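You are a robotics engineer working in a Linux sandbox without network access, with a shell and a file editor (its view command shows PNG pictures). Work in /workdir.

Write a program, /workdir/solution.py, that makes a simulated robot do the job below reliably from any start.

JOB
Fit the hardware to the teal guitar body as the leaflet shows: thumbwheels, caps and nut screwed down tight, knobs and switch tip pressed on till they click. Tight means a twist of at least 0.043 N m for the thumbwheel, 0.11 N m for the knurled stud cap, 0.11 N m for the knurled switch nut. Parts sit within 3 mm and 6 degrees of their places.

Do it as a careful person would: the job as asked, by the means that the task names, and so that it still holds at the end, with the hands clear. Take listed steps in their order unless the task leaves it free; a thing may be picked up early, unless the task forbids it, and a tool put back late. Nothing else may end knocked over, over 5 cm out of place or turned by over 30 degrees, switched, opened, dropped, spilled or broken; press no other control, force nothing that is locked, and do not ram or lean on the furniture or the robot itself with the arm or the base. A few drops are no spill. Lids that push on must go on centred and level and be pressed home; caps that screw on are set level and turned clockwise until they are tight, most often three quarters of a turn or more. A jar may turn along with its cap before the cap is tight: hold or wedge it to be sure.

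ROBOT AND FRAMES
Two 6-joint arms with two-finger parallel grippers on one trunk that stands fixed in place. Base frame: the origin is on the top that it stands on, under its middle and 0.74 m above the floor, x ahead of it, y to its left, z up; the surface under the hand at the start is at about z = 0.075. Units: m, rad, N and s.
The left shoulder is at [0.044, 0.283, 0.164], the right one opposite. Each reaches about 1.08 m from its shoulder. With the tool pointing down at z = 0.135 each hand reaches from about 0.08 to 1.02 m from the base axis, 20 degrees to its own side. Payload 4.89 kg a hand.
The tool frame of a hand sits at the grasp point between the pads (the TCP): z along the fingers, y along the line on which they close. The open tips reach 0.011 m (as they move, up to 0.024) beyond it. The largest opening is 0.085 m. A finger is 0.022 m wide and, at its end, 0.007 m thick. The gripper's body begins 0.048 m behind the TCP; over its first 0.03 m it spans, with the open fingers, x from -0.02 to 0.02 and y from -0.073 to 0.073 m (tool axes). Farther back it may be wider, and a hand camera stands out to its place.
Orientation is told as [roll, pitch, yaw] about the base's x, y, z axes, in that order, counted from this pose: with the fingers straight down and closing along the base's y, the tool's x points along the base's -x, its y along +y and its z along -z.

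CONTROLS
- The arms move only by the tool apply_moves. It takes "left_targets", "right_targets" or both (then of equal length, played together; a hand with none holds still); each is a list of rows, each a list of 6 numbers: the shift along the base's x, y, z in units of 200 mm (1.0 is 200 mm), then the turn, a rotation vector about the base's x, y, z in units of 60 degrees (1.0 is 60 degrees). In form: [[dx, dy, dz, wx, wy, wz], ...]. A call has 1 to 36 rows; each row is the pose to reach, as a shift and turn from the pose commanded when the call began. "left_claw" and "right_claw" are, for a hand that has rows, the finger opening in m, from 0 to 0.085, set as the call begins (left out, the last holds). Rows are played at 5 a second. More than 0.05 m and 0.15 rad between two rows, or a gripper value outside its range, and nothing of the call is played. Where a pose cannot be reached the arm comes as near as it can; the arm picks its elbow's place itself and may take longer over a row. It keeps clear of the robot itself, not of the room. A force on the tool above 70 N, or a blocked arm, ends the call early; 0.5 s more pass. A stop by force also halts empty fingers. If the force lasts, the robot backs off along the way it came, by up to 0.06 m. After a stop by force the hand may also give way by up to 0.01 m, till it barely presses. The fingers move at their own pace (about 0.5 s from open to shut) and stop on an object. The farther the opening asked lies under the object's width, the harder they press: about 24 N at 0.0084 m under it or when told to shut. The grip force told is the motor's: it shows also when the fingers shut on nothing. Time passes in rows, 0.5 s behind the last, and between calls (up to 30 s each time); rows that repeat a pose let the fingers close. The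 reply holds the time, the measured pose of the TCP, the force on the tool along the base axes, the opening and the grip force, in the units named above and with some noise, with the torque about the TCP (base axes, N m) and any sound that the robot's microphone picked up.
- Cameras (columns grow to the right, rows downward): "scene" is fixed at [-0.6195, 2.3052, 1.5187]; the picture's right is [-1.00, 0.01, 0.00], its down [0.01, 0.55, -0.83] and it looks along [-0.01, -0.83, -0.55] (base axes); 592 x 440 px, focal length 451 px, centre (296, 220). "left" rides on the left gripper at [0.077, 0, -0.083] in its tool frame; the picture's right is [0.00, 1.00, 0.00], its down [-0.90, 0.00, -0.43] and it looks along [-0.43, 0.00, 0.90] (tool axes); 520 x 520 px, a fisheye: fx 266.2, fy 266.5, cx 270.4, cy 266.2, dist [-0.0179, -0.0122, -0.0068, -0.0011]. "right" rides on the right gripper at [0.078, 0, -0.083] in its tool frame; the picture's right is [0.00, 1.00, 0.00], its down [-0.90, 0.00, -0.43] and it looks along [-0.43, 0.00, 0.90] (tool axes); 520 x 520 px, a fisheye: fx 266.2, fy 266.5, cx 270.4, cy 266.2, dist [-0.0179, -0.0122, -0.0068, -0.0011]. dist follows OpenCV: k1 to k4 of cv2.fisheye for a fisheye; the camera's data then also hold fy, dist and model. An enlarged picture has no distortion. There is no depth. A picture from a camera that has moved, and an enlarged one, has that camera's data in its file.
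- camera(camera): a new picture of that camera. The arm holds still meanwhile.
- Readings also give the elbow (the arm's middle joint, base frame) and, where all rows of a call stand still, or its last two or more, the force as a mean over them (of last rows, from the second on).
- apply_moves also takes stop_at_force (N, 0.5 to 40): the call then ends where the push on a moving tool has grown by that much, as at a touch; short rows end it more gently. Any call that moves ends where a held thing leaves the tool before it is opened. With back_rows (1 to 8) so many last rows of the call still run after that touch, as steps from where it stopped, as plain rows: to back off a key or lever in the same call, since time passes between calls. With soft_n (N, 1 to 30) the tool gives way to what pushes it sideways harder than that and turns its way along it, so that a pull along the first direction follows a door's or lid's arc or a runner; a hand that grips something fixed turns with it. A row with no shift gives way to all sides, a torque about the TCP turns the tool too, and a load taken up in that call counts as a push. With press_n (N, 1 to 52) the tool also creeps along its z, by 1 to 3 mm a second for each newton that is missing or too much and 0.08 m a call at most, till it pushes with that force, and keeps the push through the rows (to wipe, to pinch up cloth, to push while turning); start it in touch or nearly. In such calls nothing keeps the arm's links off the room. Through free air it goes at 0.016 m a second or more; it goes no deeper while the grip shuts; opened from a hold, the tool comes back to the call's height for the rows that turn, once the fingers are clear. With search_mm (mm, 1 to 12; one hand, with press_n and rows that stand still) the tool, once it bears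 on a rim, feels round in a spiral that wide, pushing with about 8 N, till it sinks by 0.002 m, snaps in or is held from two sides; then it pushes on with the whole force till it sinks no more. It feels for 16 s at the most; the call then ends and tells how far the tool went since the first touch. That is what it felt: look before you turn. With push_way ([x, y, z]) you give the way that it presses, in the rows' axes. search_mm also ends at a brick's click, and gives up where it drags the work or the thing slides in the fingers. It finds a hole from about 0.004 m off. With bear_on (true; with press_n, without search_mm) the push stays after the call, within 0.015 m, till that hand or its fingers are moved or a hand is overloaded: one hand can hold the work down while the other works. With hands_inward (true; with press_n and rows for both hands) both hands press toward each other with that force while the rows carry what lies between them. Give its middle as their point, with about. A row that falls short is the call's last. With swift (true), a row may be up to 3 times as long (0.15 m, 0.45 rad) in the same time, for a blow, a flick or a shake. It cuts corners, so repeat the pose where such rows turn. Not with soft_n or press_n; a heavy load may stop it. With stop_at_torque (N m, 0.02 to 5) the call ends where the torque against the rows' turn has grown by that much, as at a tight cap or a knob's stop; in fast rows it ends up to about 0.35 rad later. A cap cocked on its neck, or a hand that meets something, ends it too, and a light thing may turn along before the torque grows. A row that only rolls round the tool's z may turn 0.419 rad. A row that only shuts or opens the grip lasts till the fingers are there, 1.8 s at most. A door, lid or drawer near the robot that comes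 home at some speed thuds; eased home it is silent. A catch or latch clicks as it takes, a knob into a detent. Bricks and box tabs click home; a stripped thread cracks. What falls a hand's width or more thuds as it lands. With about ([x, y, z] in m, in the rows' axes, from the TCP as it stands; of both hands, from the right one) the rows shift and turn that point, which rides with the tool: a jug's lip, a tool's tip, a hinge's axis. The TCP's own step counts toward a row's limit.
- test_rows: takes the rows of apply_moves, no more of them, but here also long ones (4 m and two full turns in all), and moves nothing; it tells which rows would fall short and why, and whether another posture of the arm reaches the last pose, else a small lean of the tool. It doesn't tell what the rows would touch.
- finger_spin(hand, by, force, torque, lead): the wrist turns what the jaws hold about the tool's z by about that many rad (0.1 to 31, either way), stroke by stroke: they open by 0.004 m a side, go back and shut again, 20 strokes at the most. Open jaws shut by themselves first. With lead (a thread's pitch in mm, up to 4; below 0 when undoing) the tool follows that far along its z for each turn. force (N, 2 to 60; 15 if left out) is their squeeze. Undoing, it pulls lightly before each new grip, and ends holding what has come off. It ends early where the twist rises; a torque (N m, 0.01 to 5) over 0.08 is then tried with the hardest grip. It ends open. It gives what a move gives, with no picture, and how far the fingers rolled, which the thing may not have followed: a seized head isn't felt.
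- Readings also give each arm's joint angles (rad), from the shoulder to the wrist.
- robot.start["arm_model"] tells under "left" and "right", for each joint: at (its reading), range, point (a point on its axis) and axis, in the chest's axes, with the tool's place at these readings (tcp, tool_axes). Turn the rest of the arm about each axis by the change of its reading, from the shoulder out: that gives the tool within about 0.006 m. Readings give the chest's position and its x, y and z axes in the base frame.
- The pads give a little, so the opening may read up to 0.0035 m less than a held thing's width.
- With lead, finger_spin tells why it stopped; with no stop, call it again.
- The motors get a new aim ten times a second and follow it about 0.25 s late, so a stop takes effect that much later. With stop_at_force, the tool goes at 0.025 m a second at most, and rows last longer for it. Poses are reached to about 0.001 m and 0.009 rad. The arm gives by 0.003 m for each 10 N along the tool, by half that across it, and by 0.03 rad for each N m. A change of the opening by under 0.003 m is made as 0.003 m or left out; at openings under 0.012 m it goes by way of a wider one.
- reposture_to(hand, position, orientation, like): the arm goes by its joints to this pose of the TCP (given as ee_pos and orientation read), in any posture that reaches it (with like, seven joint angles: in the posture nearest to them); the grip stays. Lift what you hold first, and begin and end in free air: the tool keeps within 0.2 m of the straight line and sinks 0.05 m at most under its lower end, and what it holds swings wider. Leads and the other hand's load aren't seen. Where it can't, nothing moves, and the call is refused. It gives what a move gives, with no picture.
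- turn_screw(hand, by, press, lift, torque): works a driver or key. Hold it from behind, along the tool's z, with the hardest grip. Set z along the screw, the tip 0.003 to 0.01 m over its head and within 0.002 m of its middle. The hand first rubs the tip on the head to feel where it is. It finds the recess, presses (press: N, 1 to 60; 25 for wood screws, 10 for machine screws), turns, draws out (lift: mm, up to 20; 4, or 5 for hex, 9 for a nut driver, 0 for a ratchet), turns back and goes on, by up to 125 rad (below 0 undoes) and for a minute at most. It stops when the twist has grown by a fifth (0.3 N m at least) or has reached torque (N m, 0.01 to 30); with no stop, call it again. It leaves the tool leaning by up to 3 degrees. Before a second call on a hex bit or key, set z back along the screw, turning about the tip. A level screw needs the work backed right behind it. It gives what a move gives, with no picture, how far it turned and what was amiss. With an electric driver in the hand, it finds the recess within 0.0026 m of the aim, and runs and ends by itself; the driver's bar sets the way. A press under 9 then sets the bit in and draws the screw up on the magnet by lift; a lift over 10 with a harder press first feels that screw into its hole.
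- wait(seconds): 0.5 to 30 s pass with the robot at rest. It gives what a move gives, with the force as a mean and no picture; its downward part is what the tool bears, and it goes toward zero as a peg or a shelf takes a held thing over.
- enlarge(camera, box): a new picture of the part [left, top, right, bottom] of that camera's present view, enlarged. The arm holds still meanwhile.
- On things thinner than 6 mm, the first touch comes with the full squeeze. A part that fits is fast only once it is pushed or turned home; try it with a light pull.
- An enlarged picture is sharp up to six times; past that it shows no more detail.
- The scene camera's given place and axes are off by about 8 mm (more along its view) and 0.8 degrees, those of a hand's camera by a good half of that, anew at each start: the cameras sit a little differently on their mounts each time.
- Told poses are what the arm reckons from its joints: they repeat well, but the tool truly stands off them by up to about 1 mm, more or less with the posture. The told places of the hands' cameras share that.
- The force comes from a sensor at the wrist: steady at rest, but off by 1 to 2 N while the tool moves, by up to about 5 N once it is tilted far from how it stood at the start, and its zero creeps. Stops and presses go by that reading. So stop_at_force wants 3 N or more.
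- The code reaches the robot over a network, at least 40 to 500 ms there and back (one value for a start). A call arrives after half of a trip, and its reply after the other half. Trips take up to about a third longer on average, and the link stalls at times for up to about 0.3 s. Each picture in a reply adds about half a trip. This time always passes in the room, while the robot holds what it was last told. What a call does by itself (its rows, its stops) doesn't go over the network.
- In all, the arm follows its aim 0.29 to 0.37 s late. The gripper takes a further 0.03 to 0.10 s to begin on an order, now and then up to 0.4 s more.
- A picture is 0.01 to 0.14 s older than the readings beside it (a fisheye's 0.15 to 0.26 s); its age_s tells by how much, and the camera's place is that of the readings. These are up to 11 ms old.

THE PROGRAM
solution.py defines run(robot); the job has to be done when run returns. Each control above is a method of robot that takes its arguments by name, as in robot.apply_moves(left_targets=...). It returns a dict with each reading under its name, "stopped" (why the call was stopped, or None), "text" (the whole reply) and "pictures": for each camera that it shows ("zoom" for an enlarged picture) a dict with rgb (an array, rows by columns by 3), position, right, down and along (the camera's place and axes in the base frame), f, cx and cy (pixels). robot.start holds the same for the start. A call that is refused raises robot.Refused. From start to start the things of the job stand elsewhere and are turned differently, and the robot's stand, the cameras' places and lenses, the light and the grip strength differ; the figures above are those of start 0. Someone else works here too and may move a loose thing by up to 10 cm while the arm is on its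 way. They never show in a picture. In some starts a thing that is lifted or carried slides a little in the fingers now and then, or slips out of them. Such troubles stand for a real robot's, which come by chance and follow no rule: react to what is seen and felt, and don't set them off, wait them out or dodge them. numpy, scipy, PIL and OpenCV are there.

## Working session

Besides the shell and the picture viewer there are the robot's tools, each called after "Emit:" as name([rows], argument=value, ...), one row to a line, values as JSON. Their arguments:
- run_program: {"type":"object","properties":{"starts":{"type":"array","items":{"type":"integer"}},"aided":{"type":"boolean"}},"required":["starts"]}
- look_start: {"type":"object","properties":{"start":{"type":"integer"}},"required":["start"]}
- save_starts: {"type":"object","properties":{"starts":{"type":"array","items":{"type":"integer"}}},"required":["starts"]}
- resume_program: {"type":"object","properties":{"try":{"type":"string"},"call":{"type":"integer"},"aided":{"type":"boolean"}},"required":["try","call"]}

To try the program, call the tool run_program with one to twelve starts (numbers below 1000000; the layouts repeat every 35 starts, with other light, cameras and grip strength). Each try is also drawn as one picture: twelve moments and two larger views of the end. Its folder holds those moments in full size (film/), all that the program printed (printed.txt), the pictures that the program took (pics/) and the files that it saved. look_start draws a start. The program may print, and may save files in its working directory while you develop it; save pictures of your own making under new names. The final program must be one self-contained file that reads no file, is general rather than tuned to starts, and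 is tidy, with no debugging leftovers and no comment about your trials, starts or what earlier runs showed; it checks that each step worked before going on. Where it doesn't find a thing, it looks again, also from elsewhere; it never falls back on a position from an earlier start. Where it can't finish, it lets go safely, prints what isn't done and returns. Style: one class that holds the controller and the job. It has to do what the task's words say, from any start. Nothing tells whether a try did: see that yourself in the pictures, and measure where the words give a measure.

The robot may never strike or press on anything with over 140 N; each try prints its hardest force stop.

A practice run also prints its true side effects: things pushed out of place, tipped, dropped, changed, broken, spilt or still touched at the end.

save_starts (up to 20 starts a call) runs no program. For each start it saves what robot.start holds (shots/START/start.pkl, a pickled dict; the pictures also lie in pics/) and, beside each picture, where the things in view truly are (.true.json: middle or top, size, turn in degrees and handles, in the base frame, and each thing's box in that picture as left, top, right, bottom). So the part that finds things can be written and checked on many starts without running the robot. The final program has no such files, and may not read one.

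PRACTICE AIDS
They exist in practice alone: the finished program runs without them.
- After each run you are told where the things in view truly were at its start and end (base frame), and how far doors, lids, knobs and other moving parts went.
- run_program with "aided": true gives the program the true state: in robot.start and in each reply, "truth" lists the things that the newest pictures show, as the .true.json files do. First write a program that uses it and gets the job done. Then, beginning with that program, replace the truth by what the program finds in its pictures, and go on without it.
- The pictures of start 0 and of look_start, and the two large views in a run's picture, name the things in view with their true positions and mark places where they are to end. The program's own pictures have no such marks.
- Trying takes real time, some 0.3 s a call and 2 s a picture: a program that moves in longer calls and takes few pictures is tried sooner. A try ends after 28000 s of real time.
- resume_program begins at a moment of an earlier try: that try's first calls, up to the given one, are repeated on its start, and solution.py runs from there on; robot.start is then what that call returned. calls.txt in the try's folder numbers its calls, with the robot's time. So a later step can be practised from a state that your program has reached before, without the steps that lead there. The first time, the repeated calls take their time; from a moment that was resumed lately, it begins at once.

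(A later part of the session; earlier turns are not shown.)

```bash
cd /workdir && cat src/50_control.py
```

```text
# ------------------------------------------------------------------------------------- robot

STATIONS = {"left": (0.64, 0.39, 0.14), "right": (-0.36, -0.11)}
TILTS = (0.0, 0.15, 0.3, 0.45, 0.6, 0.75, 0.9, 1.05, 1.2, -0.15, -0.3, -0.45, -0.6)
MAST = cylinder(45, 900)
ALIKE = (0.025, 0.025, 0.025, 0.5, 0.2)
RELEASE = 0.007
TRIES = 12


class Trouble(Exception):
    """A step did not go as it should."""


class GuitarFitter:
    """The robot's controller and the job."""

    def __init__(self, robot):
        self.robot = robot
        self.state = robot.start
        self.lens = {hand: robot.start["pictures"][hand] for hand in HANDS}
        self.base = {hand: complex(*robot.start["arm_model"][hand]["point"][0][:2]) for hand in HANDS}
        self.aim = {hand: self.tool(hand) for hand in HANDS}
        self.mount = {hand: self.told_mount(hand) for hand in HANDS}
        self.body = self.shelf = self.kit = self.board = self.load = self.working = None
        self.loose, self.fallen, self.mistaken, self.blocked = [], {"switch tip"}, deque(maxlen=4), []
        self.steps = leaflet()
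        self.setbacks, self.able, self.clicked = 0, HANDS, False
        self.chance = np.random.default_rng(0)

    # ------------------------------------------------------------------------------ readings

    def tool(self, hand):
        axes = Rotation.from_euler("xyz", self.state[hand + "_orientation"]).as_matrix() @ DOWN
        return frame(self.state[hand + "_ee_pos"], axes)

    def height(self, hand):
        return self.state[hand + "_ee_pos"][2]

    def gap(self, hand):
        return self.state[hand + "_finger_gap"]

    def stance(self, hand):
        """The commanded stance, its yaw counted on through half turns as the wrist counts it."""
        aim, joints = self.aim[hand], self.state[hand + "_joint angles"]
        yaw, rough = np.arctan2(-aim[0, 1], aim[1, 1]), SIDE[hand] * (joints[6] - joints[0])
        return np.r_[aim[:3, 3], rough + wrap(yaw - rough), np.arctan2(aim[:3, 2] @ forward(yaw), -aim[2, 2])]

    def told_mount(self, hand):
        lens = self.lens[hand]
        axes = Rotation.from_matrix(np.column_stack([lens["right"], lens["down"], lens["along"]]))
        return inverse(self.tool(hand)) @ frame(lens["position"], axes.as_matrix())

    # -------------------------------------------------------------------------------- motion

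    def rows(self, hand, stances):
        """Stances as the rows of a call: shifts and turns from the commanded pose."""
        origin, rows, last = self.aim[hand], [], np.zeros(3)
        for stance in stances:
            short = Rotation.from_matrix(tool_axes(*stance[3:]) @ origin[:3, :3].T).as_rotvec()
            long = short * (1 - 2 * np.pi / (np.linalg.norm(short) + 1e-9))
            last = short if np.linalg.norm(short - last) < np.linalg.norm(long - last) else long
            rows.append(np.r_[(stance[:3] - origin[:3, 3]) / 0.2, last / (np.pi / 3)].tolist())
        return rows

    def play(self, hand, stances, claw=None, **options):
        """One call of rows. Keeps track of the commanded pose, of clicks and of the load."""
        if claw is not None:
            options[hand + "_claw"] = float(np.clip(claw, 0, FULL_OPEN))
        self.state = self.robot.apply_moves(**{hand + "_targets": self.rows(hand, stances)}, **options)
        self.clicked |= any(line.startswith("heard") and ("snap" in line or "click" in line)
                            for line in self.state["text"].split("\n"))
        aim, tool = pose_of(stances[-1]), self.tool(hand)
        if "stop_at_force" in options and self.state["stopped"]:
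            aim[2, 3] = tool[2, 3]
        astray = np.linalg.norm(tool[:3, 3] - aim[:3, 3]) > 4 * MM or np.abs(tool - aim)[:3, :3].max() > 0.05
        pressing = "stop_at_force" in options and not self.state["stopped"]
        self.aim[hand] = tool if astray and not pressing or "press_n" in options else aim
        if self.load and self.load.hand == hand and self.gap(hand) < self.load.gap - 3 * MM:
            self.lose_load()

    def follow(self, hand, waypoints, claw=None, step=0.04):
        """Moves through free air along straight lines."""
        corners = [self.stance(hand), *waypoints]
        stances = [each for start, end in zip(corners, corners[1:]) if np.abs(end - start).max() > 1e-4
                   for each in between(start, end, step)] + corners[-1:] * 2
        for first in range(0, len(stances), 22):
            chunk = stances[first:first + 22]
            self.play(hand, chunk + chunk[-1:], claw if first == 0 else None)
            if self.state["stopped"] or np.linalg.norm(self.tool(hand)[:3, 3] - chunk[-1][:3]) > 6 * MM:
                raise Trouble(f"the {hand} arm did not get where it was sent")

    def grip(self, hand, claw):
        self.follow(hand, [], claw)

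    def feel(self, hand, goal, force, step=MM):
        """Moves straight up or down to a stance, or until the push has grown by force."""
        start = self.stance(hand)
        stances = between(start, goal, max(step, abs(goal[2] - start[2]) / 32))
        self.play(hand, stances + stances[-1:] * 2, stop_at_force=force)

    def rise(self, hand, by):
        self.follow(hand, [self.stance(hand) + RAISE * by], step=0.012)

    def spin(self, hand, turns, pitch, twist, squeeze):
        """Turns what is between the fingers along its thread. Tells whether the twist was reached, and the roll."""
        self.state = self.robot.finger_spin(hand=hand, by=float(2 * np.pi * turns), force=squeeze, torque=float(twist),
                                            lead=float(np.sign(turns) * pitch / MM))
        self.aim[hand] = self.tool(hand)
        rolled = re.search(r"fingers rolled: *(-?[\d.]+)", self.state["text"])
        return "rose to the torque asked for" in self.state["text"], float(rolled[1]) if rolled else 0.0

    # ------------------------------------------------------------------------------ planning

    def obstacles(self, but=None):
        """Everything known to stand on the bench, as prisms, but for one thing or step."""
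        solids = [MAST] + [cylinder(65, 230) + (base.real, base.imag, 0) for base in self.base.values()]
        if self.body is None:
            return [prism(solid) for solid in solids]
        solids.append(box((self.shelf, 2), (-2, 2), (SHELF_TOP,)))
        solids += [box((self.shelf + 0.01 + depth, 2), (-2, 2), (SHELF_TOP + 1.4 * (depth + 0.025),))
                   for depth in np.arange(0, 0.2, 0.025)]
        if self.kit is not None:
            solids.append(box((self.kit[0] + 0.015, 2), (-2, self.kit[1] - 0.018), (KIT_TOP,)))
        if self.board is not None:
            solids.append(carry(self.board, BOARD))
            solids += [cylinder(6, PEG_TOP / MM) + peg for peg in carry(self.board, PEGS)
                       if but not in self.loose or abs(spot(but.pose) - complex(*peg[:2])) > 0.01]
        solids += [carry(self.body @ at(*place), cylinder(4, 22)) for place in POSTS + STUDS + SHAFTS + [SWITCH]]
        solids += [carry(self.site(step, step.final), step.shape.hull) for step in self.steps
                   if step.on and step is not but]
        solids += [carry(thing.pose, thing.shape.hull) for thing in self.loose if thing is not but]
        return [prism(solid) for solid in solids] + [(self.outline(5 * MM), BODY_TOP)]

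    def site(self, step, foot=0.0):
        return self.body @ step.site @ frame(UP * foot)

    def outline(self, margin=0.0):
        corners = BODY_OUTLINE @ [MM, 1j * MM]
        along = np.roll(corners, -1) - np.roll(corners, 1)
        return spot(self.body) + np.exp(1j * heading(self.body)) * (corners + 1j * margin * along / abs(along))

    def easy_yaw(self, hand, where):
        """The heading of the arm's plane with its wrist over a spot: the yaw that leaves the wrist unturned."""
        way = where - self.base[hand]
        return np.angle(way) + SIDE[hand] * np.arcsin(0.133 / max(abs(way), 0.14))

    def balls(self, hand, stance, gap, loaded):
        """The hand and wrist in a stance, with the load if asked, as points with radii."""
        pose = pose_of(stance)
        points = gripper_points(round(gap, 3))
        if loaded and self.load and self.load.hand == hand:
            hull = carry(self.load.held, self.load.shape.hull)
            points = np.vstack([points, hull, *((hull + np.roll(hull, k, axis=0)) / 2 for k in (1, 2))])
        joints = carry(pose, [(0, 0, -0.12), (0, 0, -0.18), (0, 0, -WRIST)])
        across = np.cross(forward(self.easy_yaw(hand, complex(*joints[-1, :2]))), UP)
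        inward = np.cross(across, pose[:3, 2])
        knee = joints[-1] + 0.1 * inward / np.linalg.norm(inward)
        joints = np.vstack([joints, knee, knee + SIDE[hand] * 0.127 * across])
        return np.block([[carry(pose, points) + 2 * MM * UP, np.zeros((len(points), 1))],
                         [joints, np.array([[0.04], [0.042], [0.05], [0.05], [0.055]])]])

    def room(self, hand, stances, gap, prisms, loaded=False):
        """For each stance, the room between the hand and the obstacles, and between the wrist and the bench."""
        balls = np.array([self.balls(hand, stance, gap, loaded) for stance in stances])
        return np.minimum(clearance(prisms, balls), (balls[:, -5:, 2] - balls[:, -5:, 3]).min(axis=1))

    def effort(self, hand, where):
        """How hard it is to have the wrist over a spot: near the arm's base, far off, or across past the mast."""
        reach, across = abs(where - self.base[hand]), -SIDE[hand] * self.easy_yaw(hand, where)
        return 25 * max(0.255 - reach, 0) + 8 * max(reach - 0.8, 0) + 8 * max(across - 0.92, 0) * (reach > 0.5)

    def strain(self, hand, stance):
        """How awkward a stance is for the arm."""
        twist = abs(stance[3] - self.easy_yaw(hand, wrist(stance)))
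        return 0.1 * twist + 10 * max(twist - 2.85, 0) + self.effort(hand, wrist(stance))

    def legs_in_reach(self, hand, stances):
        """How many legs of a way through these stances the arm can go without falling short."""
        corners = np.array([self.stance(hand), *stances])
        lengths = np.abs(np.diff(corners, axis=0) * (1, 1, 1, 0.25, 0.25)).max(axis=1)
        counts = 1 + (lengths / max(0.03, lengths.sum() / (36 - len(stances)))).astype(int)
        rows = [row for start, end, count in zip(corners, corners[1:], counts)
                for row in np.linspace(start, end, count + 1)[1:]]
        try:
            answer = self.robot.test_rows(**{hand + "_targets": self.rows(hand, rows)})["text"]
        except self.robot.Refused:
            return 0
        if "every row is in reach" in answer:
            return len(stances)
        short = re.search(r"row (\d+)", answer)
        return int(np.searchsorted(np.cumsum(counts), int(short[1]))) if short else 0

    def swing(self, hand, start, goal):
        """Upright stances that take the hand in a wide arc round its arm's base, from start's side to goal's."""
        ways = [wrist(end) - self.base[hand] for end in (start, goal)]
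        ends = [(np.angle(way), max(abs(way), 0.33), end[3]) for way, end in zip(ways, (start, goal))]
        stops = np.linspace(*ends, int(abs(ends[1][0] - ends[0][0]) / 0.5) + 2)
        spots = self.base[hand] + stops[:, 1] * np.exp(1j * stops[:, 0])
        return [np.array([where.real, where.imag, 0, yaw, 0]) for where, yaw in zip(spots, stops[:, 2])]

    def ways(self, hand, goal, prisms):
        """Clear ways to a stance: up, across and down; in an arc round the base; and that with upright ends."""
        start = self.stance(hand)
        if np.abs(goal - start)[:2].max() < 6 * MM and np.abs(goal - start)[3:].max() < 0.1:
            yield [np.r_[goal[:2], max(goal[2], start[2]), goal[3:]], goal]
            return
        arc_stops = self.swing(hand, start, goal)
        for stops in ([start, goal], arc_stops, [start, *arc_stops, goal]):
            for level in (0.1, 0.115, 0.15, 0.2, 0.26):
                legs = [np.r_[stop[:2], max(stop[2], level), stop[3:]] for stop in stops]
                legs = [start, *legs, goal] if stops is arc_stops else legs
                path = legs[:1] + [each for a, b in zip(legs, legs[1:]) for each in between(a, b, 0.015)]
                room = self.room(hand, path, self.gap(hand), prisms, loaded=True)
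                if room.min() >= max(min(0.012, room[0], room[-1]), 4 * MM):
                    yield legs + [goal]
                    break

    def ranked(self, hand, options, prisms):
        """The best of the options whose stances are all clear, best first.

        After setbacks the order is varied, so that things are seen and taken in another way, and
        stances like one in which the hand was blocked come late.
        """
        whims = 0.08 * min(self.setbacks, 4) * self.chance.random(len(options))
        for stance in self.blocked:
            whims += [1.5 * all(abs(option.stances[-1] - stance) < ALIKE) for option in options]
        strains = np.array([max(self.strain(hand, stance) for stance in option.stances) for option in options])
        costs, clear = strains + whims + [option.cost for option in options], {}
        for k in costs.argsort():
            if strains[k] < 1.2 and len(clear) < 200:
                room = self.room(hand, options[k].stances, options[k].gap, prisms).min()
                if room > 2.5 * MM:
                    clear[options[k]] = costs[k] - 35 * min(room, 0.01)
        return sorted(clear, key=clear.get)[:100]

    def go(self, hand, options, but=None):
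        """Goes to the first stance of the best option whose stances are all clear and in reach.

        An option has stances, the gap of the fingers in them, and a cost. Returns it, or None.
        """
        if self.working not in (hand, None):
            self.park(self.working)
        empty = not (self.load and self.load.hand == hand)
        if empty and options and self.gap(hand) > options[0].gap + 0.01:
            self.grip(hand, options[0].gap)
        for option in self.ranked(hand, options, self.obstacles(but)):
            for way in self.ways(hand, option.stances[0], self.obstacles()):
                beyond = self.legs_in_reach(hand, way + option.stances[1:]) - len(way)
                if beyond == len(option.stances) - 1:
                    self.working = hand
                    self.follow(hand, way[:-1])
                    self.follow(hand, way[-1:], option.gap if empty else None)
                    return option
                if beyond >= 0:
                    break
        return None

    def go_to(self, hand, stance):
        return self.go(hand, [Record(stances=[np.array(stance, float)], gap=FULL_OPEN, cost=0)])

    def parking(self, hand):
        middle = 0 if self.body is None else self.body[1, 3]
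        out = max(0.42, SIDE[hand] * middle + 0.45)
        return np.array([0.42 - 0.4 * (out - 0.42), SIDE[hand] * out, 0.29, 0, 0])

    def park(self, hand):
        if not self.go_to(hand, self.parking(hand)):
            raise Trouble(f"there is no way to move the {hand} arm aside")
        self.working = None

    def yaws(self, hand, where, first=None, period=None):
        """The yaws within the wrist's range that differ from first by whole periods."""
        easy = self.easy_yaw(hand, where)
        first, period = easy if first is None else first, period or np.pi / 10
        return easy + wrap(first - easy + np.arange(0, 2 * np.pi - 1e-6, period))

    # ------------------------------------------------------------------------------ pictures

    def enlarge(self, hand, window):
        picture = self.robot.enlarge(camera=hand, box=[int(round(edge)) for edge in window])["pictures"]["zoom"]
        image, tool = cv2.GaussianBlur(picture["rgb"].astype(np.float32), (0, 0), 0.8), self.tool(hand)
        view = Record(image=image, f=picture["f"], centre=np.array([picture["cx"], picture["cy"]]),
                      pose=tool @ self.mount[hand], tool=tool, clear=np.ones(image.shape[:2], bool))
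        for block in gripper_blocks(self.gap(hand)):
            cover(view, carry(tool, block))
        return view

    def look(self, hand, points, margin):
        """An enlarged picture that shows these points and margin metres around them."""
        lens = self.lens[hand]
        local = carry(inverse(self.tool(hand) @ self.mount[hand]), np.atleast_2d(points))
        off_axis = np.linalg.norm(local[:, :2], axis=1, keepdims=True) + 1e-9
        angle = np.arctan2(off_axis, local[:, 2:])
        angle = angle * np.polyval([*lens["dist"][::-1], 1], angle ** 2)
        pixels = local[:, :2] / off_axis * angle * lens["f"] + [lens["cx"], lens["cy"]]
        border = margin * lens["f"] / np.linalg.norm(local, axis=1, keepdims=True)
        low, high = (pixels - border).min(axis=0), (pixels + border).max(axis=0)
        half = np.clip((high - low).max() / 2, 42, 170)
        middle = np.clip((low + high) / 2, half + 30, 490 - half)
        return self.enlarge(hand, [*(middle - half), *(middle + half)])

    def calibrate(self, hand):
        """Finds the camera's true mount from the edges of the open fingers. Returns how well they fit."""
        fingers = [finger_edges(side) for side in (-1, 1)]
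        both = joined(*(lambda eye, edges=edges: edges for edges in fingers))
        wide = self.enlarge(hand, (130, 270, 410, 430))
        wide.clear[:] = True
        poses = [shifted_onto_edges(wide, both, frame(wide.pose[:3, 2] * depth * MM) @ wide.tool, 0.01)
                 for depth in range(-18, 19, 2)]
        pose, _ = best_fit([wide], both, poses, (3, 3, 3, 0.015, 0.015, 0.015), (1.8, 1.3, 0.9, 0.7, 0.45))
        self.mount[hand] = inverse(pose) @ wide.pose
        close = [self.look(hand, carry(wide.tool, edges[:, :3]), 4 * MM) for edges in fingers]
        for view in close:
            view.clear[:] = True
        pose, quality = refine(close, both, wide.tool, (2, 2, 2, 0.015, 0.015, 0.015), (0.6, 0.4, 0.3, 0.25, 0.25))
        self.mount[hand] = inverse(pose) @ close[0].pose
        return quality
```

```bash
cd /workdir && cat src/60_find.py
```

```text
    # ------------------------------------------------------------------------ finding things

    def get_ready(self):
        """Draws both hands back from the shelf, and calibrates their cameras."""
        for hand in reversed(HANDS):
            back = self.stance(hand)
            back[0] = min(back[0], 0.42)
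            self.follow(hand, [back, self.parking(hand)], FULL_OPEN)
        for hand in HANDS:
            told, tried = self.mount[hand], []
            for y in STATIONS[hand] * 2:
                self.go_to(hand, [0.46 - 0.04 * len(tried), y, 0.29, 0, 0])
                self.mount[hand] = told
                tried.append((self.calibrate(hand), self.mount[hand]))
                if tried[-1][0] > 0.88:
                    break
            self.mount[hand] = max(tried, key=lambda entry: entry[0])[1]

    def scan(self, hand, y):
        """Two views that show a strip of the bench from the shelf to the robot."""
        extra, views = 0 if self.shelf is None else max(self.shelf - 0.63, 0), []
        stops = [(0.46 + extra, 0.0, 0.34 + extra, 0.68 + extra), (0.43, 0.445, 0.07, 0.42)]
        for x, tilt, near, far in sorted(stops, key=lambda stop: abs(stop[1] - self.stance(hand)[4])):
            if self.go_to(hand, [x, y, 0.29, 0, tilt]):
                views.append(self.look(hand, [(near, y, 0), (far, y, 0)], 5 * MM))
        return views

    def peer(self, hand, shift=0.0):
        """A view of the bench between the mast and an arm's base."""
        side, out = SIDE[hand], abs(shift)
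        if not self.go_to(hand, [0.12 + out / 2, side * (0.12 + out / 3), 0.2, side * (3 * out - 1), 0.6 + out]):
            return []
        return [self.look(hand, box((-0.04, 0.1), (side * 0.05, side * 0.33), (0,)), 5 * MM)]

    def survey(self, shift=0.0):
        """Looks over the bench; from the second time on, over its nearest part as well."""
        first, views = self.body is None, []
        for hand in HANDS:
            views += [view for y in STATIONS[hand] for view in self.scan(hand, y + shift)]
            views += [] if first else self.peer(hand, shift)
        if not views or not self.find_body(views) and first:
            return
        if first:
            self.shelf = shelf_front(views, self.outline().real.max() - 0.01)
            self.kit = kit_corner(views, self.shelf, self.outline().imag.min() - 0.02)
        self.take_stock(views, thorough=not first)

    def find_body(self, views):
        outline = np.vstack([polygon(BODY_OUTLINE, -2, 5), copies(cavity_edges, CAVITIES)(UP)])
        poses = [pose for _, pose in matches(views, outline, BODY_TOP, np.radians(np.arange(0, 360, 3)), 3 * MM, 2)]
        pose, quality = best_fit(views, self.body_edges(), poses + [self.body] * (self.body is not None),
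                                 (4, 4, 0.3, 0.002, 0.002, 0.03), (5, 4, 2.5, 1.8, 1.2))
        if quality > 0.55:
            self.body = flat(*pose[:2, 3], BODY_TOP, heading(pose))
        return quality > 0.55

    def body_edges(self):
        """The model of the body as it looks now: its bare fixtures, and the parts that are on it."""
        fitted = [step for step in self.steps if step.on]
        bare = [placed(model, at(*place)) for model, places in FIXTURES for place in places
                if all(abs(spot(step.site) - complex(*place) * MM) > 0.01 for step in fitted)]
        return joined(*bare, *(placed(step.shape.edges, step.site @ frame(UP * step.final)) for step in fitted))

    def shapes(self, name):
        """The ways in which a part may rest: upright, unless it may have fallen."""
        return SHAPES[name] if name in self.fallen else [UPRIGHT[name]]

    def ground_under(self, where):
        if outside(self.outline(5 * MM), where) == 0:
            return BODY_TOP
        on_board = self.board is not None and outside(prism(carry(self.board, BOARD))[0], where) == 0
        return BOARD_TOP if on_board else 0.0

    def may_lie_there(self, thing):
        """Whether a match stands on the ground of its place, within the bench, and is no peg or part of the body."""
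        shape, where, level = thing.shape, spot(thing.pose), thing.pose[2, 3]
        pegs = np.array([9j]) if self.board is None else carry(self.board, PEGS)[:, :2] @ [1, 1j]
        if level == PEG_SEAT:
            return abs(pegs - where).min() < 6 * MM
        in_kit = self.kit is not None and where.real > self.kit[0] + 0.02 and where.imag < self.kit[1] - 0.02
        on_site = any(outside(plot(self.site(step), step.shape), where) < 3 * MM for step in self.steps
                      if step.on and step.name == shape.name or shape.length < 0.04 and (step.on or step.shape.round))
        on_site |= shape.name in PICKUPS and shape.rest != "upright" and any(
            abs(where - spot(self.body @ at(*cavity))) < 0.02 for cavity in CAVITIES)
        on_bench = 0 < self.shelf - where.real < BENCH_DEPTH and abs(where.imag - self.body[1, 3]) < 0.62 and all(
            abs(where - base) > 0.07 for base in self.base.values())
        off_pegs = outside(plot(thing.pose, shape), pegs).min() > 4 * MM
        return level == self.ground_under(where) and on_bench and off_pegs and not in_kit and not on_site

    def take_stock(self, views, thorough):
        """Notes the peg board and the loose parts that these views show.

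        A thorough search also covers parts that have fallen over, or lie on the board or the body.
        """
        (score, board), = matches(views, rectangle(0, 0, 5, 120, 120, 4), 0, np.radians(np.arange(0, 90, 3)), 1.5 * MM, 1)
        self.board = board if score > 0.72 else self.board
        wanted = Counter(step.name for step in self.steps if not step.on)
        wanted.subtract([self.load.shape.name] if self.load else [])
        things = [thing for thing in self.loose if not any(
            in_picture(view, project(view, carry(thing.pose, thing.shape.hull))).all() for view in views)]
        for shape in (shape for name in +wanted for shape in self.shapes(name)):
            usual_rest = "lying" if shape.name == "switch tip" else "upright"
            usual = [PEG_SEAT if shape.name in ON_PEGS else 0.0] * (shape.rest == usual_rest)
            for level in {*usual, 0.0, BOARD_TOP, BODY_TOP} if thorough else usual:
                for thing in (thing for view in views for thing in candidates(view, shape, level)):
                    thing.score -= 0.05 * (level not in usual) + 0.12 * sum(
                        name == shape.name and abs(where - spot(thing.pose)) < 0.01 for name, where in self.mistaken)
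                    thing.leaning = shape.name in self.fallen and shape.whole is not None
                    things += [thing] * bool(thing.score > shape.least and self.may_lie_there(thing))
        self.loose = distinct(things, wanted)

    def look_around(self, hand, where):
        """Looks over the strip of the bench where something has moved or fallen."""
        views = self.scan(hand, where.imag)
        if where.real < 0.2:
            views += self.peer("left" if where.imag > 0 else "right")
        if not views:
            return
        if abs(where.imag - self.body[1, 3]) < 0.1:
            self.find_body(views)
        self.take_stock(views, thorough=True)

    def find(self, name):
        """A loose part of this name, looked for again from other places if none is known."""
        for shift in (0.0, 0.12, -0.1, None):
            things = [thing for thing in self.loose if thing.shape.name == name]
            if things:
                return max(things, key=lambda thing: (thing.pose[2, 3] >= BODY_TOP, thing.score))
            if shift is not None:
                if shift:
                    self.mistaken.clear()
                    self.fallen.add(name)
                self.survey(shift + self.chance.uniform(-0.02, 0.02))
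        raise LookupError(f"no {name} is to be seen")

    def sight(self, hand, thing):
        """Measures a loose thing from close by, and how it rests. Tells whether it is still there."""
        shapes = self.shapes(thing.shape.name)
        view = self.look(hand, carry(thing.pose, thing.shape.hull), 0.02 if thing.leaning else 0.012)
        if thing.shape.whole and len(shapes) > 1:
            level_pose = flat(*thing.pose[:3, 3], heading(thing.pose))
            shape, pose, quality, leaning = how_it_rests(view, shapes, level_pose, thing.leaning)
        else:
            pose, quality, shape = max(((*close_fit(view, shape, thing.pose), shape) for shape in shapes),
                                       key=lambda fit: fit[1])
            pose, leaning = flat(*pose[:2, 3], thing.pose[2, 3], heading(pose)), False
        if quality > 0.66:
            thing.shape, thing.pose, thing.leaning = shape, pose, leaning
        return quality > 0.66

    def locate(self, hand, step):
        """Measures a step's site from close by, past the load, and sets the body's pose by it."""
        expected = self.site(step)
        points = carry(expected, step.marks[0](UP + forward(0))[:, :3])
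        view = self.look(hand, points, 0.012)
        if not step.shape.hollow:
            cover(view, carry(view.tool @ self.load.held, self.load.shape.hull))
        poses = [expected, slid_onto_edges(view, step.marks[0], expected, 8 * MM)]
        pose, quality = best_fit([view], step.marks[0], poses, level_slack(step.shape, 1.5))
        for marks in step.marks[1:]:
            pose, _ = refine([view], marks, pose, level_slack(step.shape, 0.5), (0.8, 0.6, 0.45, 0.45))
        if quality < 0.5 or abs(spot(pose) - spot(expected)) > 9 * MM:
            self.look_around(hand, spot(self.body))
            raise Trouble(f"the site of the {step.name} is not where it was")
        self.body = flat(*pose[:2, 3], BODY_TOP, heading(pose)) @ inverse(step.site)

    def recentre(self, hand, step, foot):
        """Follows the body to where the turning of a part has dragged it."""
        expected = self.site(step, foot)
        pose, quality = close_fit(self.look(hand, carry(expected, step.shape.hull), 0.01), step.shape, expected)
        if quality > 0.6:
            self.body = flat(*(pose - expected)[:2, 3], 0) @ self.body

    def measure_load(self, lean, sink=0.1):
        """The load's pose in the hand, and how well it fits.

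        lean: how far it may have turned about the closing line; sink: how far it may have sunk, in mm.
        """
        load = self.load
        expected = self.tool(load.hand) @ load.held
        view = self.look(load.hand, carry(expected, load.shape.hull), 5 * MM + sink * MM)
        slack = level_slack(load.shape, 1.5)
        slack[2], slack[3 + np.abs(load.held[1, :2]).argmax()] = sink, lean
        poses = [frame(-UP * depth * MM) @ expected for depth in np.arange(0, 3 * sink, 1.5)]
        poses.append(slid_onto_edges(view, load.shape.edges, expected, 4 * MM))
        pose, quality = best_fit([view], load.shape.edges, poses, slack)
        return inverse(view.tool) @ pose, quality

    def holds_true(self, within):
        """Whether the load is within so much of where it was in the fingers. A wide one may have sunk straight down."""
        load = self.load
        wide = load.shape.width > 0.035
        held, quality = self.measure_load(1e-3 if load.shape.round else 0.05, 3 if wide else 0.1)
        sunk = frame((0, 0, (inverse(load.held) @ held)[2, 3]))
        moved = np.linalg.norm(carry(held, load.shape.hull) - carry(load.held @ sunk, load.shape.hull), axis=1)
        if quality < 0.55 * load.quality or moved.max() > within:
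            return False
        load.held = load.held @ sunk
        return True
```

```bash
cd /workdir && cat src/70_job.py
```

```text
    # ------------------------------------------------------------------- taking and setting down

    def grasps(self, hand, thing, cramped):
        """The ways to take a thing; for one in a cramped place, many more of them.

        One that has fallen over is taken steeply, to be tumbled, where there is room for that.
        """
        shape, where = thing.shape, spot(thing.pose)
        across = heading(thing.pose) + np.pi / 2
        period = np.pi if not shape.round else np.pi / 36 if cramped else np.pi / 10
        sides = [(yaw, shape.width, 0.0) for yaw in self.yaws(hand, where, across, period)]
        if shape.length < 0.075 and not shape.round and (cramped or shape.rest == "upright"):
            sides += [(yaw, shape.length, 0.2) for yaw in self.yaws(hand, where, across + np.pi / 2, np.pi)]
        shifts = (0, -18, 18, -34, 34) if shape.length > 0.08 else (0, -3.5, 3.5) if cramped else (0,)
        options = []
        for yaw, span, cost in sides:
            rights_it = abs(wrap(yaw - across)) < 0.1 if shape.rest == "lying" else shape.rest != "upright" and not cost
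            ways = [(tilt, shift * MM, False) for tilt in TILTS for shift in shifts]
            for tilt, shift, tumbling in ways + [(TUMBLE_TILT, 0.0, True)] * bool(rights_it and not thing.leaning):
                low = grasp(thing, yaw, tilt, span, shift, tumbling)
                price = cost + 15 * abs(shift) + (-1 if tumbling else max(0.8 * tilt, -1.3 * tilt))
                options += [Record(stances=[backed_off(low, 0.06), low + RAISE * 0.016, low], gap=span + spare, span=span,
                                   shift=shift, tumbling=tumbling, cost=price + 25 * (0.012 - spare))
                            for spare in (RELEASE, 0.012)[:2 - cramped]]
        return options

    def take(self, thing):
        """Takes a loose thing after a close look, if possible with a hand that is able to fit it."""
        where = spot(thing.pose)
        first, second = sorted(HANDS, key=lambda hand: abs(where - self.base[hand]) + (hand not in self.able)
                               + min(self.effort(hand, where), 2) * (abs(where - self.base[hand]) > 0.3))
        for hand, cramped in ((first, False), (first, True), (second, False), (second, True)):
            for _ in range(4):
                option = self.go(hand, self.grasps(hand, thing, cramped), but=thing)
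                if not option:
                    break
                shape, before, leant = thing.shape, thing.pose, thing.leaning
                if not self.sight(hand, thing):
                    self.miss(hand, thing, doubtful=True)
                    raise Trouble(f"the {shape.name} is not where it was seen")
                turned = wrap(heading(thing.pose) - heading(before), 2 * np.pi if shape.rest == "lying" else np.pi)
                turned *= not shape.round
                yaw, tilt = option.stances[-1][3:]
                low = grasp(thing, yaw + turned, tilt, option.span, option.shift, option.tumbling)
                unchanged = thing.shape is shape and thing.leaning == leant and abs(turned) < 0.15
                if unchanged and abs(spot(thing.pose) - spot(before)) < 3 * MM and self.legs_in_reach(hand, [low + RAISE * 0.016, low]) == 2:
                    return self.close_on(hand, thing, low, option)
        self.miss(self.working or first, thing, doubtful=True)
        raise Trouble(f"there is no way to take the {thing.shape.name}")

    def miss(self, hand, thing, doubtful):
        """Looks anew for a thing that could not be taken. A doubtful match counts for less from now on."""
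        if doubtful:
            self.mistaken.append((thing.shape.name, spot(thing.pose)))
        self.loose.remove(thing)
        self.look_around(hand, spot(thing.pose))

    def close_on(self, hand, thing, low, option):
        shape, (yaw, tilt) = thing.shape, low[3:]
        self.follow(hand, [low + RAISE * 0.016])
        self.feel(hand, low, 5, 2 * MM)
        reached = self.height(hand) < low[2] + 2 * MM
        if reached:
            self.grip(hand, 0)
        else:
            self.blocked.append(low)
        if not reached or not -3.5 * MM < self.gap(hand) - option.span < 1.5 * MM:
            self.grip(hand, option.gap)
            self.follow(hand, [low + RAISE * 0.016, backed_off(low, 0.06)], step=0.012)
            self.miss(hand, thing, doubtful=reached)
            raise Trouble(f"the fingers did not get round the {shape.name}")
        self.loose.remove(thing)
        pose = flat(*thing.pose[:3, 3], yaw - np.pi / 2) if shape.round else thing.pose
        self.load = Record(hand=hand, shape=shape, held=inverse(self.tool(hand)) @ pose, span=option.span,
                           gap=self.gap(hand), tilt=self.state[hand + "_orientation"][1], tumbling=option.tumbling,
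                           origin=thing.pose, yaw=yaw)
        self.load.handy = shape.rest == "upright" and not thing.leaning and abs(tilt) < 0.35 and option.shift == 0
        self.load.held, self.load.quality = self.measure_load(1e-3)
        self.feel(hand, low + RAISE * 0.016, 14, 4 * MM)
        if self.state["stopped"]:
            self.let_go()
            raise Trouble(f"the {shape.name} does not come free")
        self.follow(hand, [backed_off(low, 0.06)])

    def lose_load(self):
        """Notes that the load has left the fingers, and looks for it."""
        load, self.load = self.load, None
        where = spot(self.tool(load.hand))
        self.fallen.add(load.shape.name)
        self.grip(load.hand, load.span + RELEASE)
        self.rise(load.hand, 0.02)
        self.look_around(load.hand, where)
        raise Trouble(f"the {load.shape.name} slipped out of the fingers")

    def setting(self, where, level, floor, yaw, tilt):
        """The stance with the load's middle over a spot and its foot on a level, the finger tips above floor."""
        hull = carry(frame(axes=tool_axes(yaw, tilt)) @ self.load.held, self.load.shape.hull)
        tips = tip_reach(self.load.span) * np.cos(tilt) + PAD_WIDTH / 2 * abs(np.sin(tilt))
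        x, y, _ = hull.mean(axis=0)
        return np.array([where.real - x, where.imag - y, max(level - hull[:, 2].min(), floor + tips + 0.5 * MM), yaw, tilt])

    def let_go(self):
        load, self.load = self.load, None
        self.grip(load.hand, load.span + RELEASE)
        stance = self.stance(load.hand)
        self.follow(load.hand, [stance + RAISE * 0.016, backed_off(stance, 0.045)], step=0.012)

    def free_spots(self):
        """Spots on the bench with room for the load, each with a cost that is low if it is near, roomy and handy."""
        x, y = np.mgrid[0.08:self.shelf:0.025, -0.42:0.43:0.025].reshape(2, -1)
        spots = x + 1j * (y + self.body[1, 3])
        radius = np.linalg.norm(self.load.shape.hull[:, :2], axis=1).max()
        room = clearance(self.obstacles(), np.array([[(s.real, s.imag, 0, radius)] for s in spots]), 0.06)
        near = np.min([abs(spots - base) for base in (0, *self.base.values())], axis=0)
        effort = np.min([[self.effort(hand, where) for where in spots] for hand in self.able], axis=0)
        cost = abs(spots - spot(self.tool(self.load.hand))) - 5 * room + 6 * np.maximum(0.28 - near, 0) + effort
        return [(spots[k], cost[k]) for k in cost.argsort() if room[k] > 0.008][:150]

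    def settings(self, where, level, cost):
        """The ways to set the load on a spot, tumbled by a quarter turn if it was taken for that."""
        load = self.load
        for yaw in self.yaws(load.hand, where, load.yaw, np.pi / 6):
            low = self.setting(where, level, level, yaw, load.tilt - np.pi / 2 * load.tumbling)
            shape, facing = resting(load.shape, pose_of(low) @ load.held)
            thing = Record(shape=shape, pose=flat(where.real, where.imag, level, facing), score=1, leaning=False)
            stances = [backed_off(low, 0.05), low + RAISE * 0.016, low]
            if shape.rest != "upright":
                foot_first, = self.yaws(load.hand, where, heading(thing.pose) + np.pi / 2, 2 * np.pi)
                steep = grasp(thing, foot_first, TUMBLE_TILT, shape.width, 0, True)
                stances += [low + RAISE * 0.1, backed_off(steep, 0.06), steep]
            yield Record(stances=stances, gap=load.span + RELEASE, cost=cost, thing=thing)

    def put_down(self):
        """Sets the load on a free spot of the bench, or else back where it was taken."""
        hand, origin = self.load.hand, self.load.origin
        options = [option for where, cost in self.free_spots() for option in self.settings(where, 0, cost)]
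        option = self.go(hand, options) or self.go(hand, list(self.settings(spot(origin), origin[2, 3], 0)))
        if not option:
            raise Trouble(f"there is no room to put the {self.load.shape.name} down")
        self.follow(hand, option.stances[1:2])
        self.feel(hand, option.stances[2] - RAISE * 2 * MM, 3.5)
        self.loose.append(option.thing)
        self.let_go()

    def fetch(self, step):
        """Ends with an upright part for a step in a hand that is able to fit it."""
        thing = self.find(step.name)
        for attempt in range(6):
            self.take(thing)
            if self.load.handy and self.load.hand in self.able or attempt > 2 and self.load.shape.rest == "upright":
                return
            self.put_down()
            thing = self.loose[-1]
        raise Trouble(f"the {step.name} does not stay upright")

    # ------------------------------------------------------------------------------- fitting

    def onto_site(self, step, yaw):
        """The stance that has the load resting on a step's site, turned as near to yaw as its shape allows."""
        if not step.shape.round:
            yaw += wrap(heading(self.body) - heading(frame(axes=tool_axes(yaw, self.load.tilt)) @ self.load.held), np.pi)
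        return self.setting(spot(self.site(step)), BODY_TOP + step.rest, BODY_TOP + step.floor, yaw, self.load.tilt)

    def seat(self, step):
        """Sets the load on a step's site and lets go of it."""
        load, options = self.load, []
        hand, where = load.hand, spot(self.site(step))
        ahead = step.shape.width if load.span > step.shape.width else step.shape.length
        for yaw in self.yaws(hand, where, *() if step.shape.round else (self.onto_site(step, 0)[3], np.pi)):
            low = self.onto_site(step, yaw)
            aside = low + RAISE * (0.045 - step.rest)
            aside[:3] -= forward(yaw) * (0.02 + ahead * (0.8 + 0.35 * load.tilt)) * (not step.shape.hollow)
            options.append(Record(stances=[aside, np.r_[low[:2], aside[2:]], low], gap=load.span + RELEASE, cost=0))
        option = self.go(hand, options)
        if not option or not self.holds_true(1.3 * MM):
            self.able = self.able if option else [OTHER[hand]]
            self.put_down()
            raise Trouble(f"the {step.name} has to be taken anew")
        self.locate(hand, step)
        low = self.onto_site(step, option.stances[-1][3])
        over = low + RAISE * (step.top - step.rest + 4 * MM)
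        self.follow(hand, [np.r_[low[:2], option.stances[0][2], low[3:]], over])
        self.clicked = False
        self.feel(hand, low - RAISE * 2 * MM, 4)
        if step.snaps or self.height(hand) > low[2] + 1.5 * MM:
            self.play(hand, [self.stance(hand)] * 3, press_n=28 if step.snaps else 7, search_mm=3, push_way=[0, 0, -1])
        if not self.clicked and (self.height(hand) > low[2] + 1.5 * MM or not self.holds_true(2 * MM * (1 + step.snaps))):
            self.follow(hand, [np.r_[self.stance(hand)[:2], over[2:]]], step=4 * MM)
            raise Trouble(f"the {step.name} does not go onto its site")
        step.on = True
        self.let_go()

    def over_site(self, hand, step, tips, gap):
        """The upright stance over a step's site with the finger tips at a height over the body's face."""
        return np.r_[self.site(step)[:2, 3], BODY_TOP + tips + tip_reach(gap), self.stance(hand)[3], 0]

    def stand_over(self, step):
        """Holds a hand upright and open over a step's part. Returns that hand."""
        shape, where = step.shape, spot(self.site(step))
        for hand in sorted(HANDS, key=lambda hand: (hand not in self.able, hand != self.working)):
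            options = []
            for yaw in self.yaws(hand, where, *() if shape.round else (heading(self.body) + np.pi / 2, np.pi)):
                stances = [np.r_[self.over_site(hand, step, tips, shape.width)[:3], yaw, 0]
                           for tips in (0.045, step.rest + shape.height)]
                options.append(Record(stances=stances, gap=shape.width + RELEASE, cost=0.1 * abs(yaw - self.stance(hand)[3])))
            if self.go(hand, options, but=step):
                return hand
        raise Trouble(f"there is no way to the {step.name}")

    def gauge(self, hand, step, force=4):
        """Pushes on the top of a step's part with the finger tips. Returns the height of its foot, as felt."""
        top = self.over_site(hand, step, step.shape.height, step.straddle)
        over = top + RAISE * (step.top + 4 * MM)
        self.follow(hand, [over], step.straddle)
        self.feel(hand, top + RAISE * (step.final - 3 * MM - 0.4 * MM * force), force, 0.8 * MM)
        foot = self.height(hand) - top[2]
        self.follow(hand, [over], step=0.012)
        return foot

    def inspect(self, hand, step):
        """Feels that a step's part is on its site, no higher than where it rests. Returns the height of its foot.

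        If it is not, the body is measured anew; the second time in a row, the part has to be fetched again.
        """
        foot = self.gauge(hand, step)
        if step.final - 2.5 * MM < foot < step.rest + 2 * MM:
            step.doubted = False
            return foot
        step.on, step.doubted = not step.doubted, not step.doubted
        self.look_around(hand, spot(self.site(step)))
        if not step.on and foot > step.rest:
            self.loose = [thing for thing in self.loose if abs(spot(thing.pose) - spot(self.site(step))) > 0.01]
            self.loose.append(Record(shape=step.shape, pose=self.site(step, foot), score=1, leaning=False))
        raise Trouble(f"the {step.name} does not sit on its site")

    def twist(self, hand, step, foot, turns, torque, squeeze):
        """Turns a part by so many turns, and then feels how high it is. Returns what spin tells, and that height."""
        width, wide = step.shape.width, step.shape.width + RELEASE + MM
        low = self.over_site(hand, step, step.floor + MM + max(turns, 0) * step.pitch, width)
        self.follow(hand, [np.r_[low[:2], self.stance(hand)[2], low[3:]]], wide)
        self.feel(hand, low, 5, 2 * MM)
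        reached = self.height(hand) < low[2] + 2 * MM
        tight, rolled = self.spin(hand, turns, step.pitch, torque, squeeze) if reached else (False, 0.0)
        self.grip(hand, wide)
        self.rise(hand, self.over_site(hand, step, step.top + step.shape.height + 4 * MM, width)[2] - self.height(hand))
        self.recentre(hand, step, max(foot - rolled / (2 * np.pi) * step.pitch, step.final))
        return tight, rolled, self.inspect(hand, step)

    def screw_down(self, hand, step, foot):
        """Screws a part down until it is tight at the foot of its thread and turns no further when tried again.

        Where the fingers slip before the ample twist that is asked at first, less is asked, but
        always more than the job needs. A part that jams on its way is undone a turn and started anew.
        """
        hardest, last_turns, firmness = 60 if step.twist > 0.08 else 15, 0, 0
        for _ in range(16):
            turns = np.clip((foot - step.final) / step.pitch - 0.3, 0.7, 2.9)
            last_turns += turns == 0.7
            torque = step.twist + np.interp(last_turns, (4, 7), (1, 0.4)) * (0.2 * step.twist + 0.01)
            tight, rolled, foot = self.twist(hand, step, foot, turns, torque, hardest if firmness else 15)
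            firmness = firmness + 1 + (rolled < 0.3) if tight else 0
            if firmness >= 3 and foot < step.final + 1.5 * MM:
                return
            if firmness >= 3:
                firmness, foot = 0, self.twist(hand, step, foot, -1, 2 * torque, hardest)[2]
        raise Trouble(f"the {step.name} does not screw down")

    def press_home(self, hand, step, foot):
        """Presses on a part with the shut finger tips unless it has clicked, and checks that it is home."""
        for force in (26, 38):
            if not self.clicked:
                self.gauge(hand, step, force)
                foot = self.inspect(hand, step)
        if foot > (step.final + 2 * MM if self.clicked else (step.rest + step.final) / 2):
            self.clicked = False
            raise Trouble(f"the {step.name} does not click home")

    def make_fast(self, step):
        """Checks that a part sits on its site, and screws or presses it home if it needs that."""
        hand = self.stand_over(step)
        foot = self.inspect(hand, step)
        if step.pitch:
            self.screw_down(hand, step, foot)
        elif step.snaps:
            self.press_home(hand, step, foot)

    # ----------------------------------------------------------------------------------- job

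    def carry_out(self, step):
        """Fits one part, going on from wherever a setback has left it; or checks that it is still fitted."""
        efforts = {hand: self.effort(hand, spot(self.site(step))) for hand in HANDS}
        self.able = [hand for hand in HANDS if efforts[hand] < min(efforts.values()) + 0.3]
        step.done = False
        for self.setbacks in range(TRIES):
            try:
                if not step.on:
                    if self.load and (self.load.shape is not step.shape or self.setbacks % 3 == 2):
                        self.put_down()
                    if not self.load:
                        self.fetch(step)
                    self.seat(step)
                self.make_fast(step)
                step.done = True
                return
            except (Trouble, self.robot.Refused) as trouble:
                print(f"Trying again: {trouble}.")
        raise Trouble(f"the {step.name} could not be fitted")

    def withdraw(self):
        """Puts down what is held and takes the hands clear."""
        self.setbacks = 0
        for action in (lambda: self.load and self.put_down(), lambda: self.working and self.park(self.working)):
            try:
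                action()
            except (Trouble, self.robot.Refused) as trouble:
                print(f"While withdrawing: {trouble}.")

    def run(self):
        try:
            self.get_ready()
            for shift in (0.0, 0.12, -0.1):
                if len(self.loose) < len(self.steps):
                    self.survey(shift)
            if self.body is None:
                raise LookupError("the guitar body is not to be seen")
            for step in self.steps + [step for step in self.steps if step.name in UNFASTENED]:
                self.carry_out(step)
        except (Trouble, LookupError, self.robot.Refused) as trouble:
            print(f"Stopping: {trouble}.")
        self.withdraw()
        left = [step.name for step in self.steps if not step.done]
        print("Not done: " + ", ".join(left) + "." if left else "All parts are fitted.")


def run(robot):
    GuitarFitter(robot).run()
```

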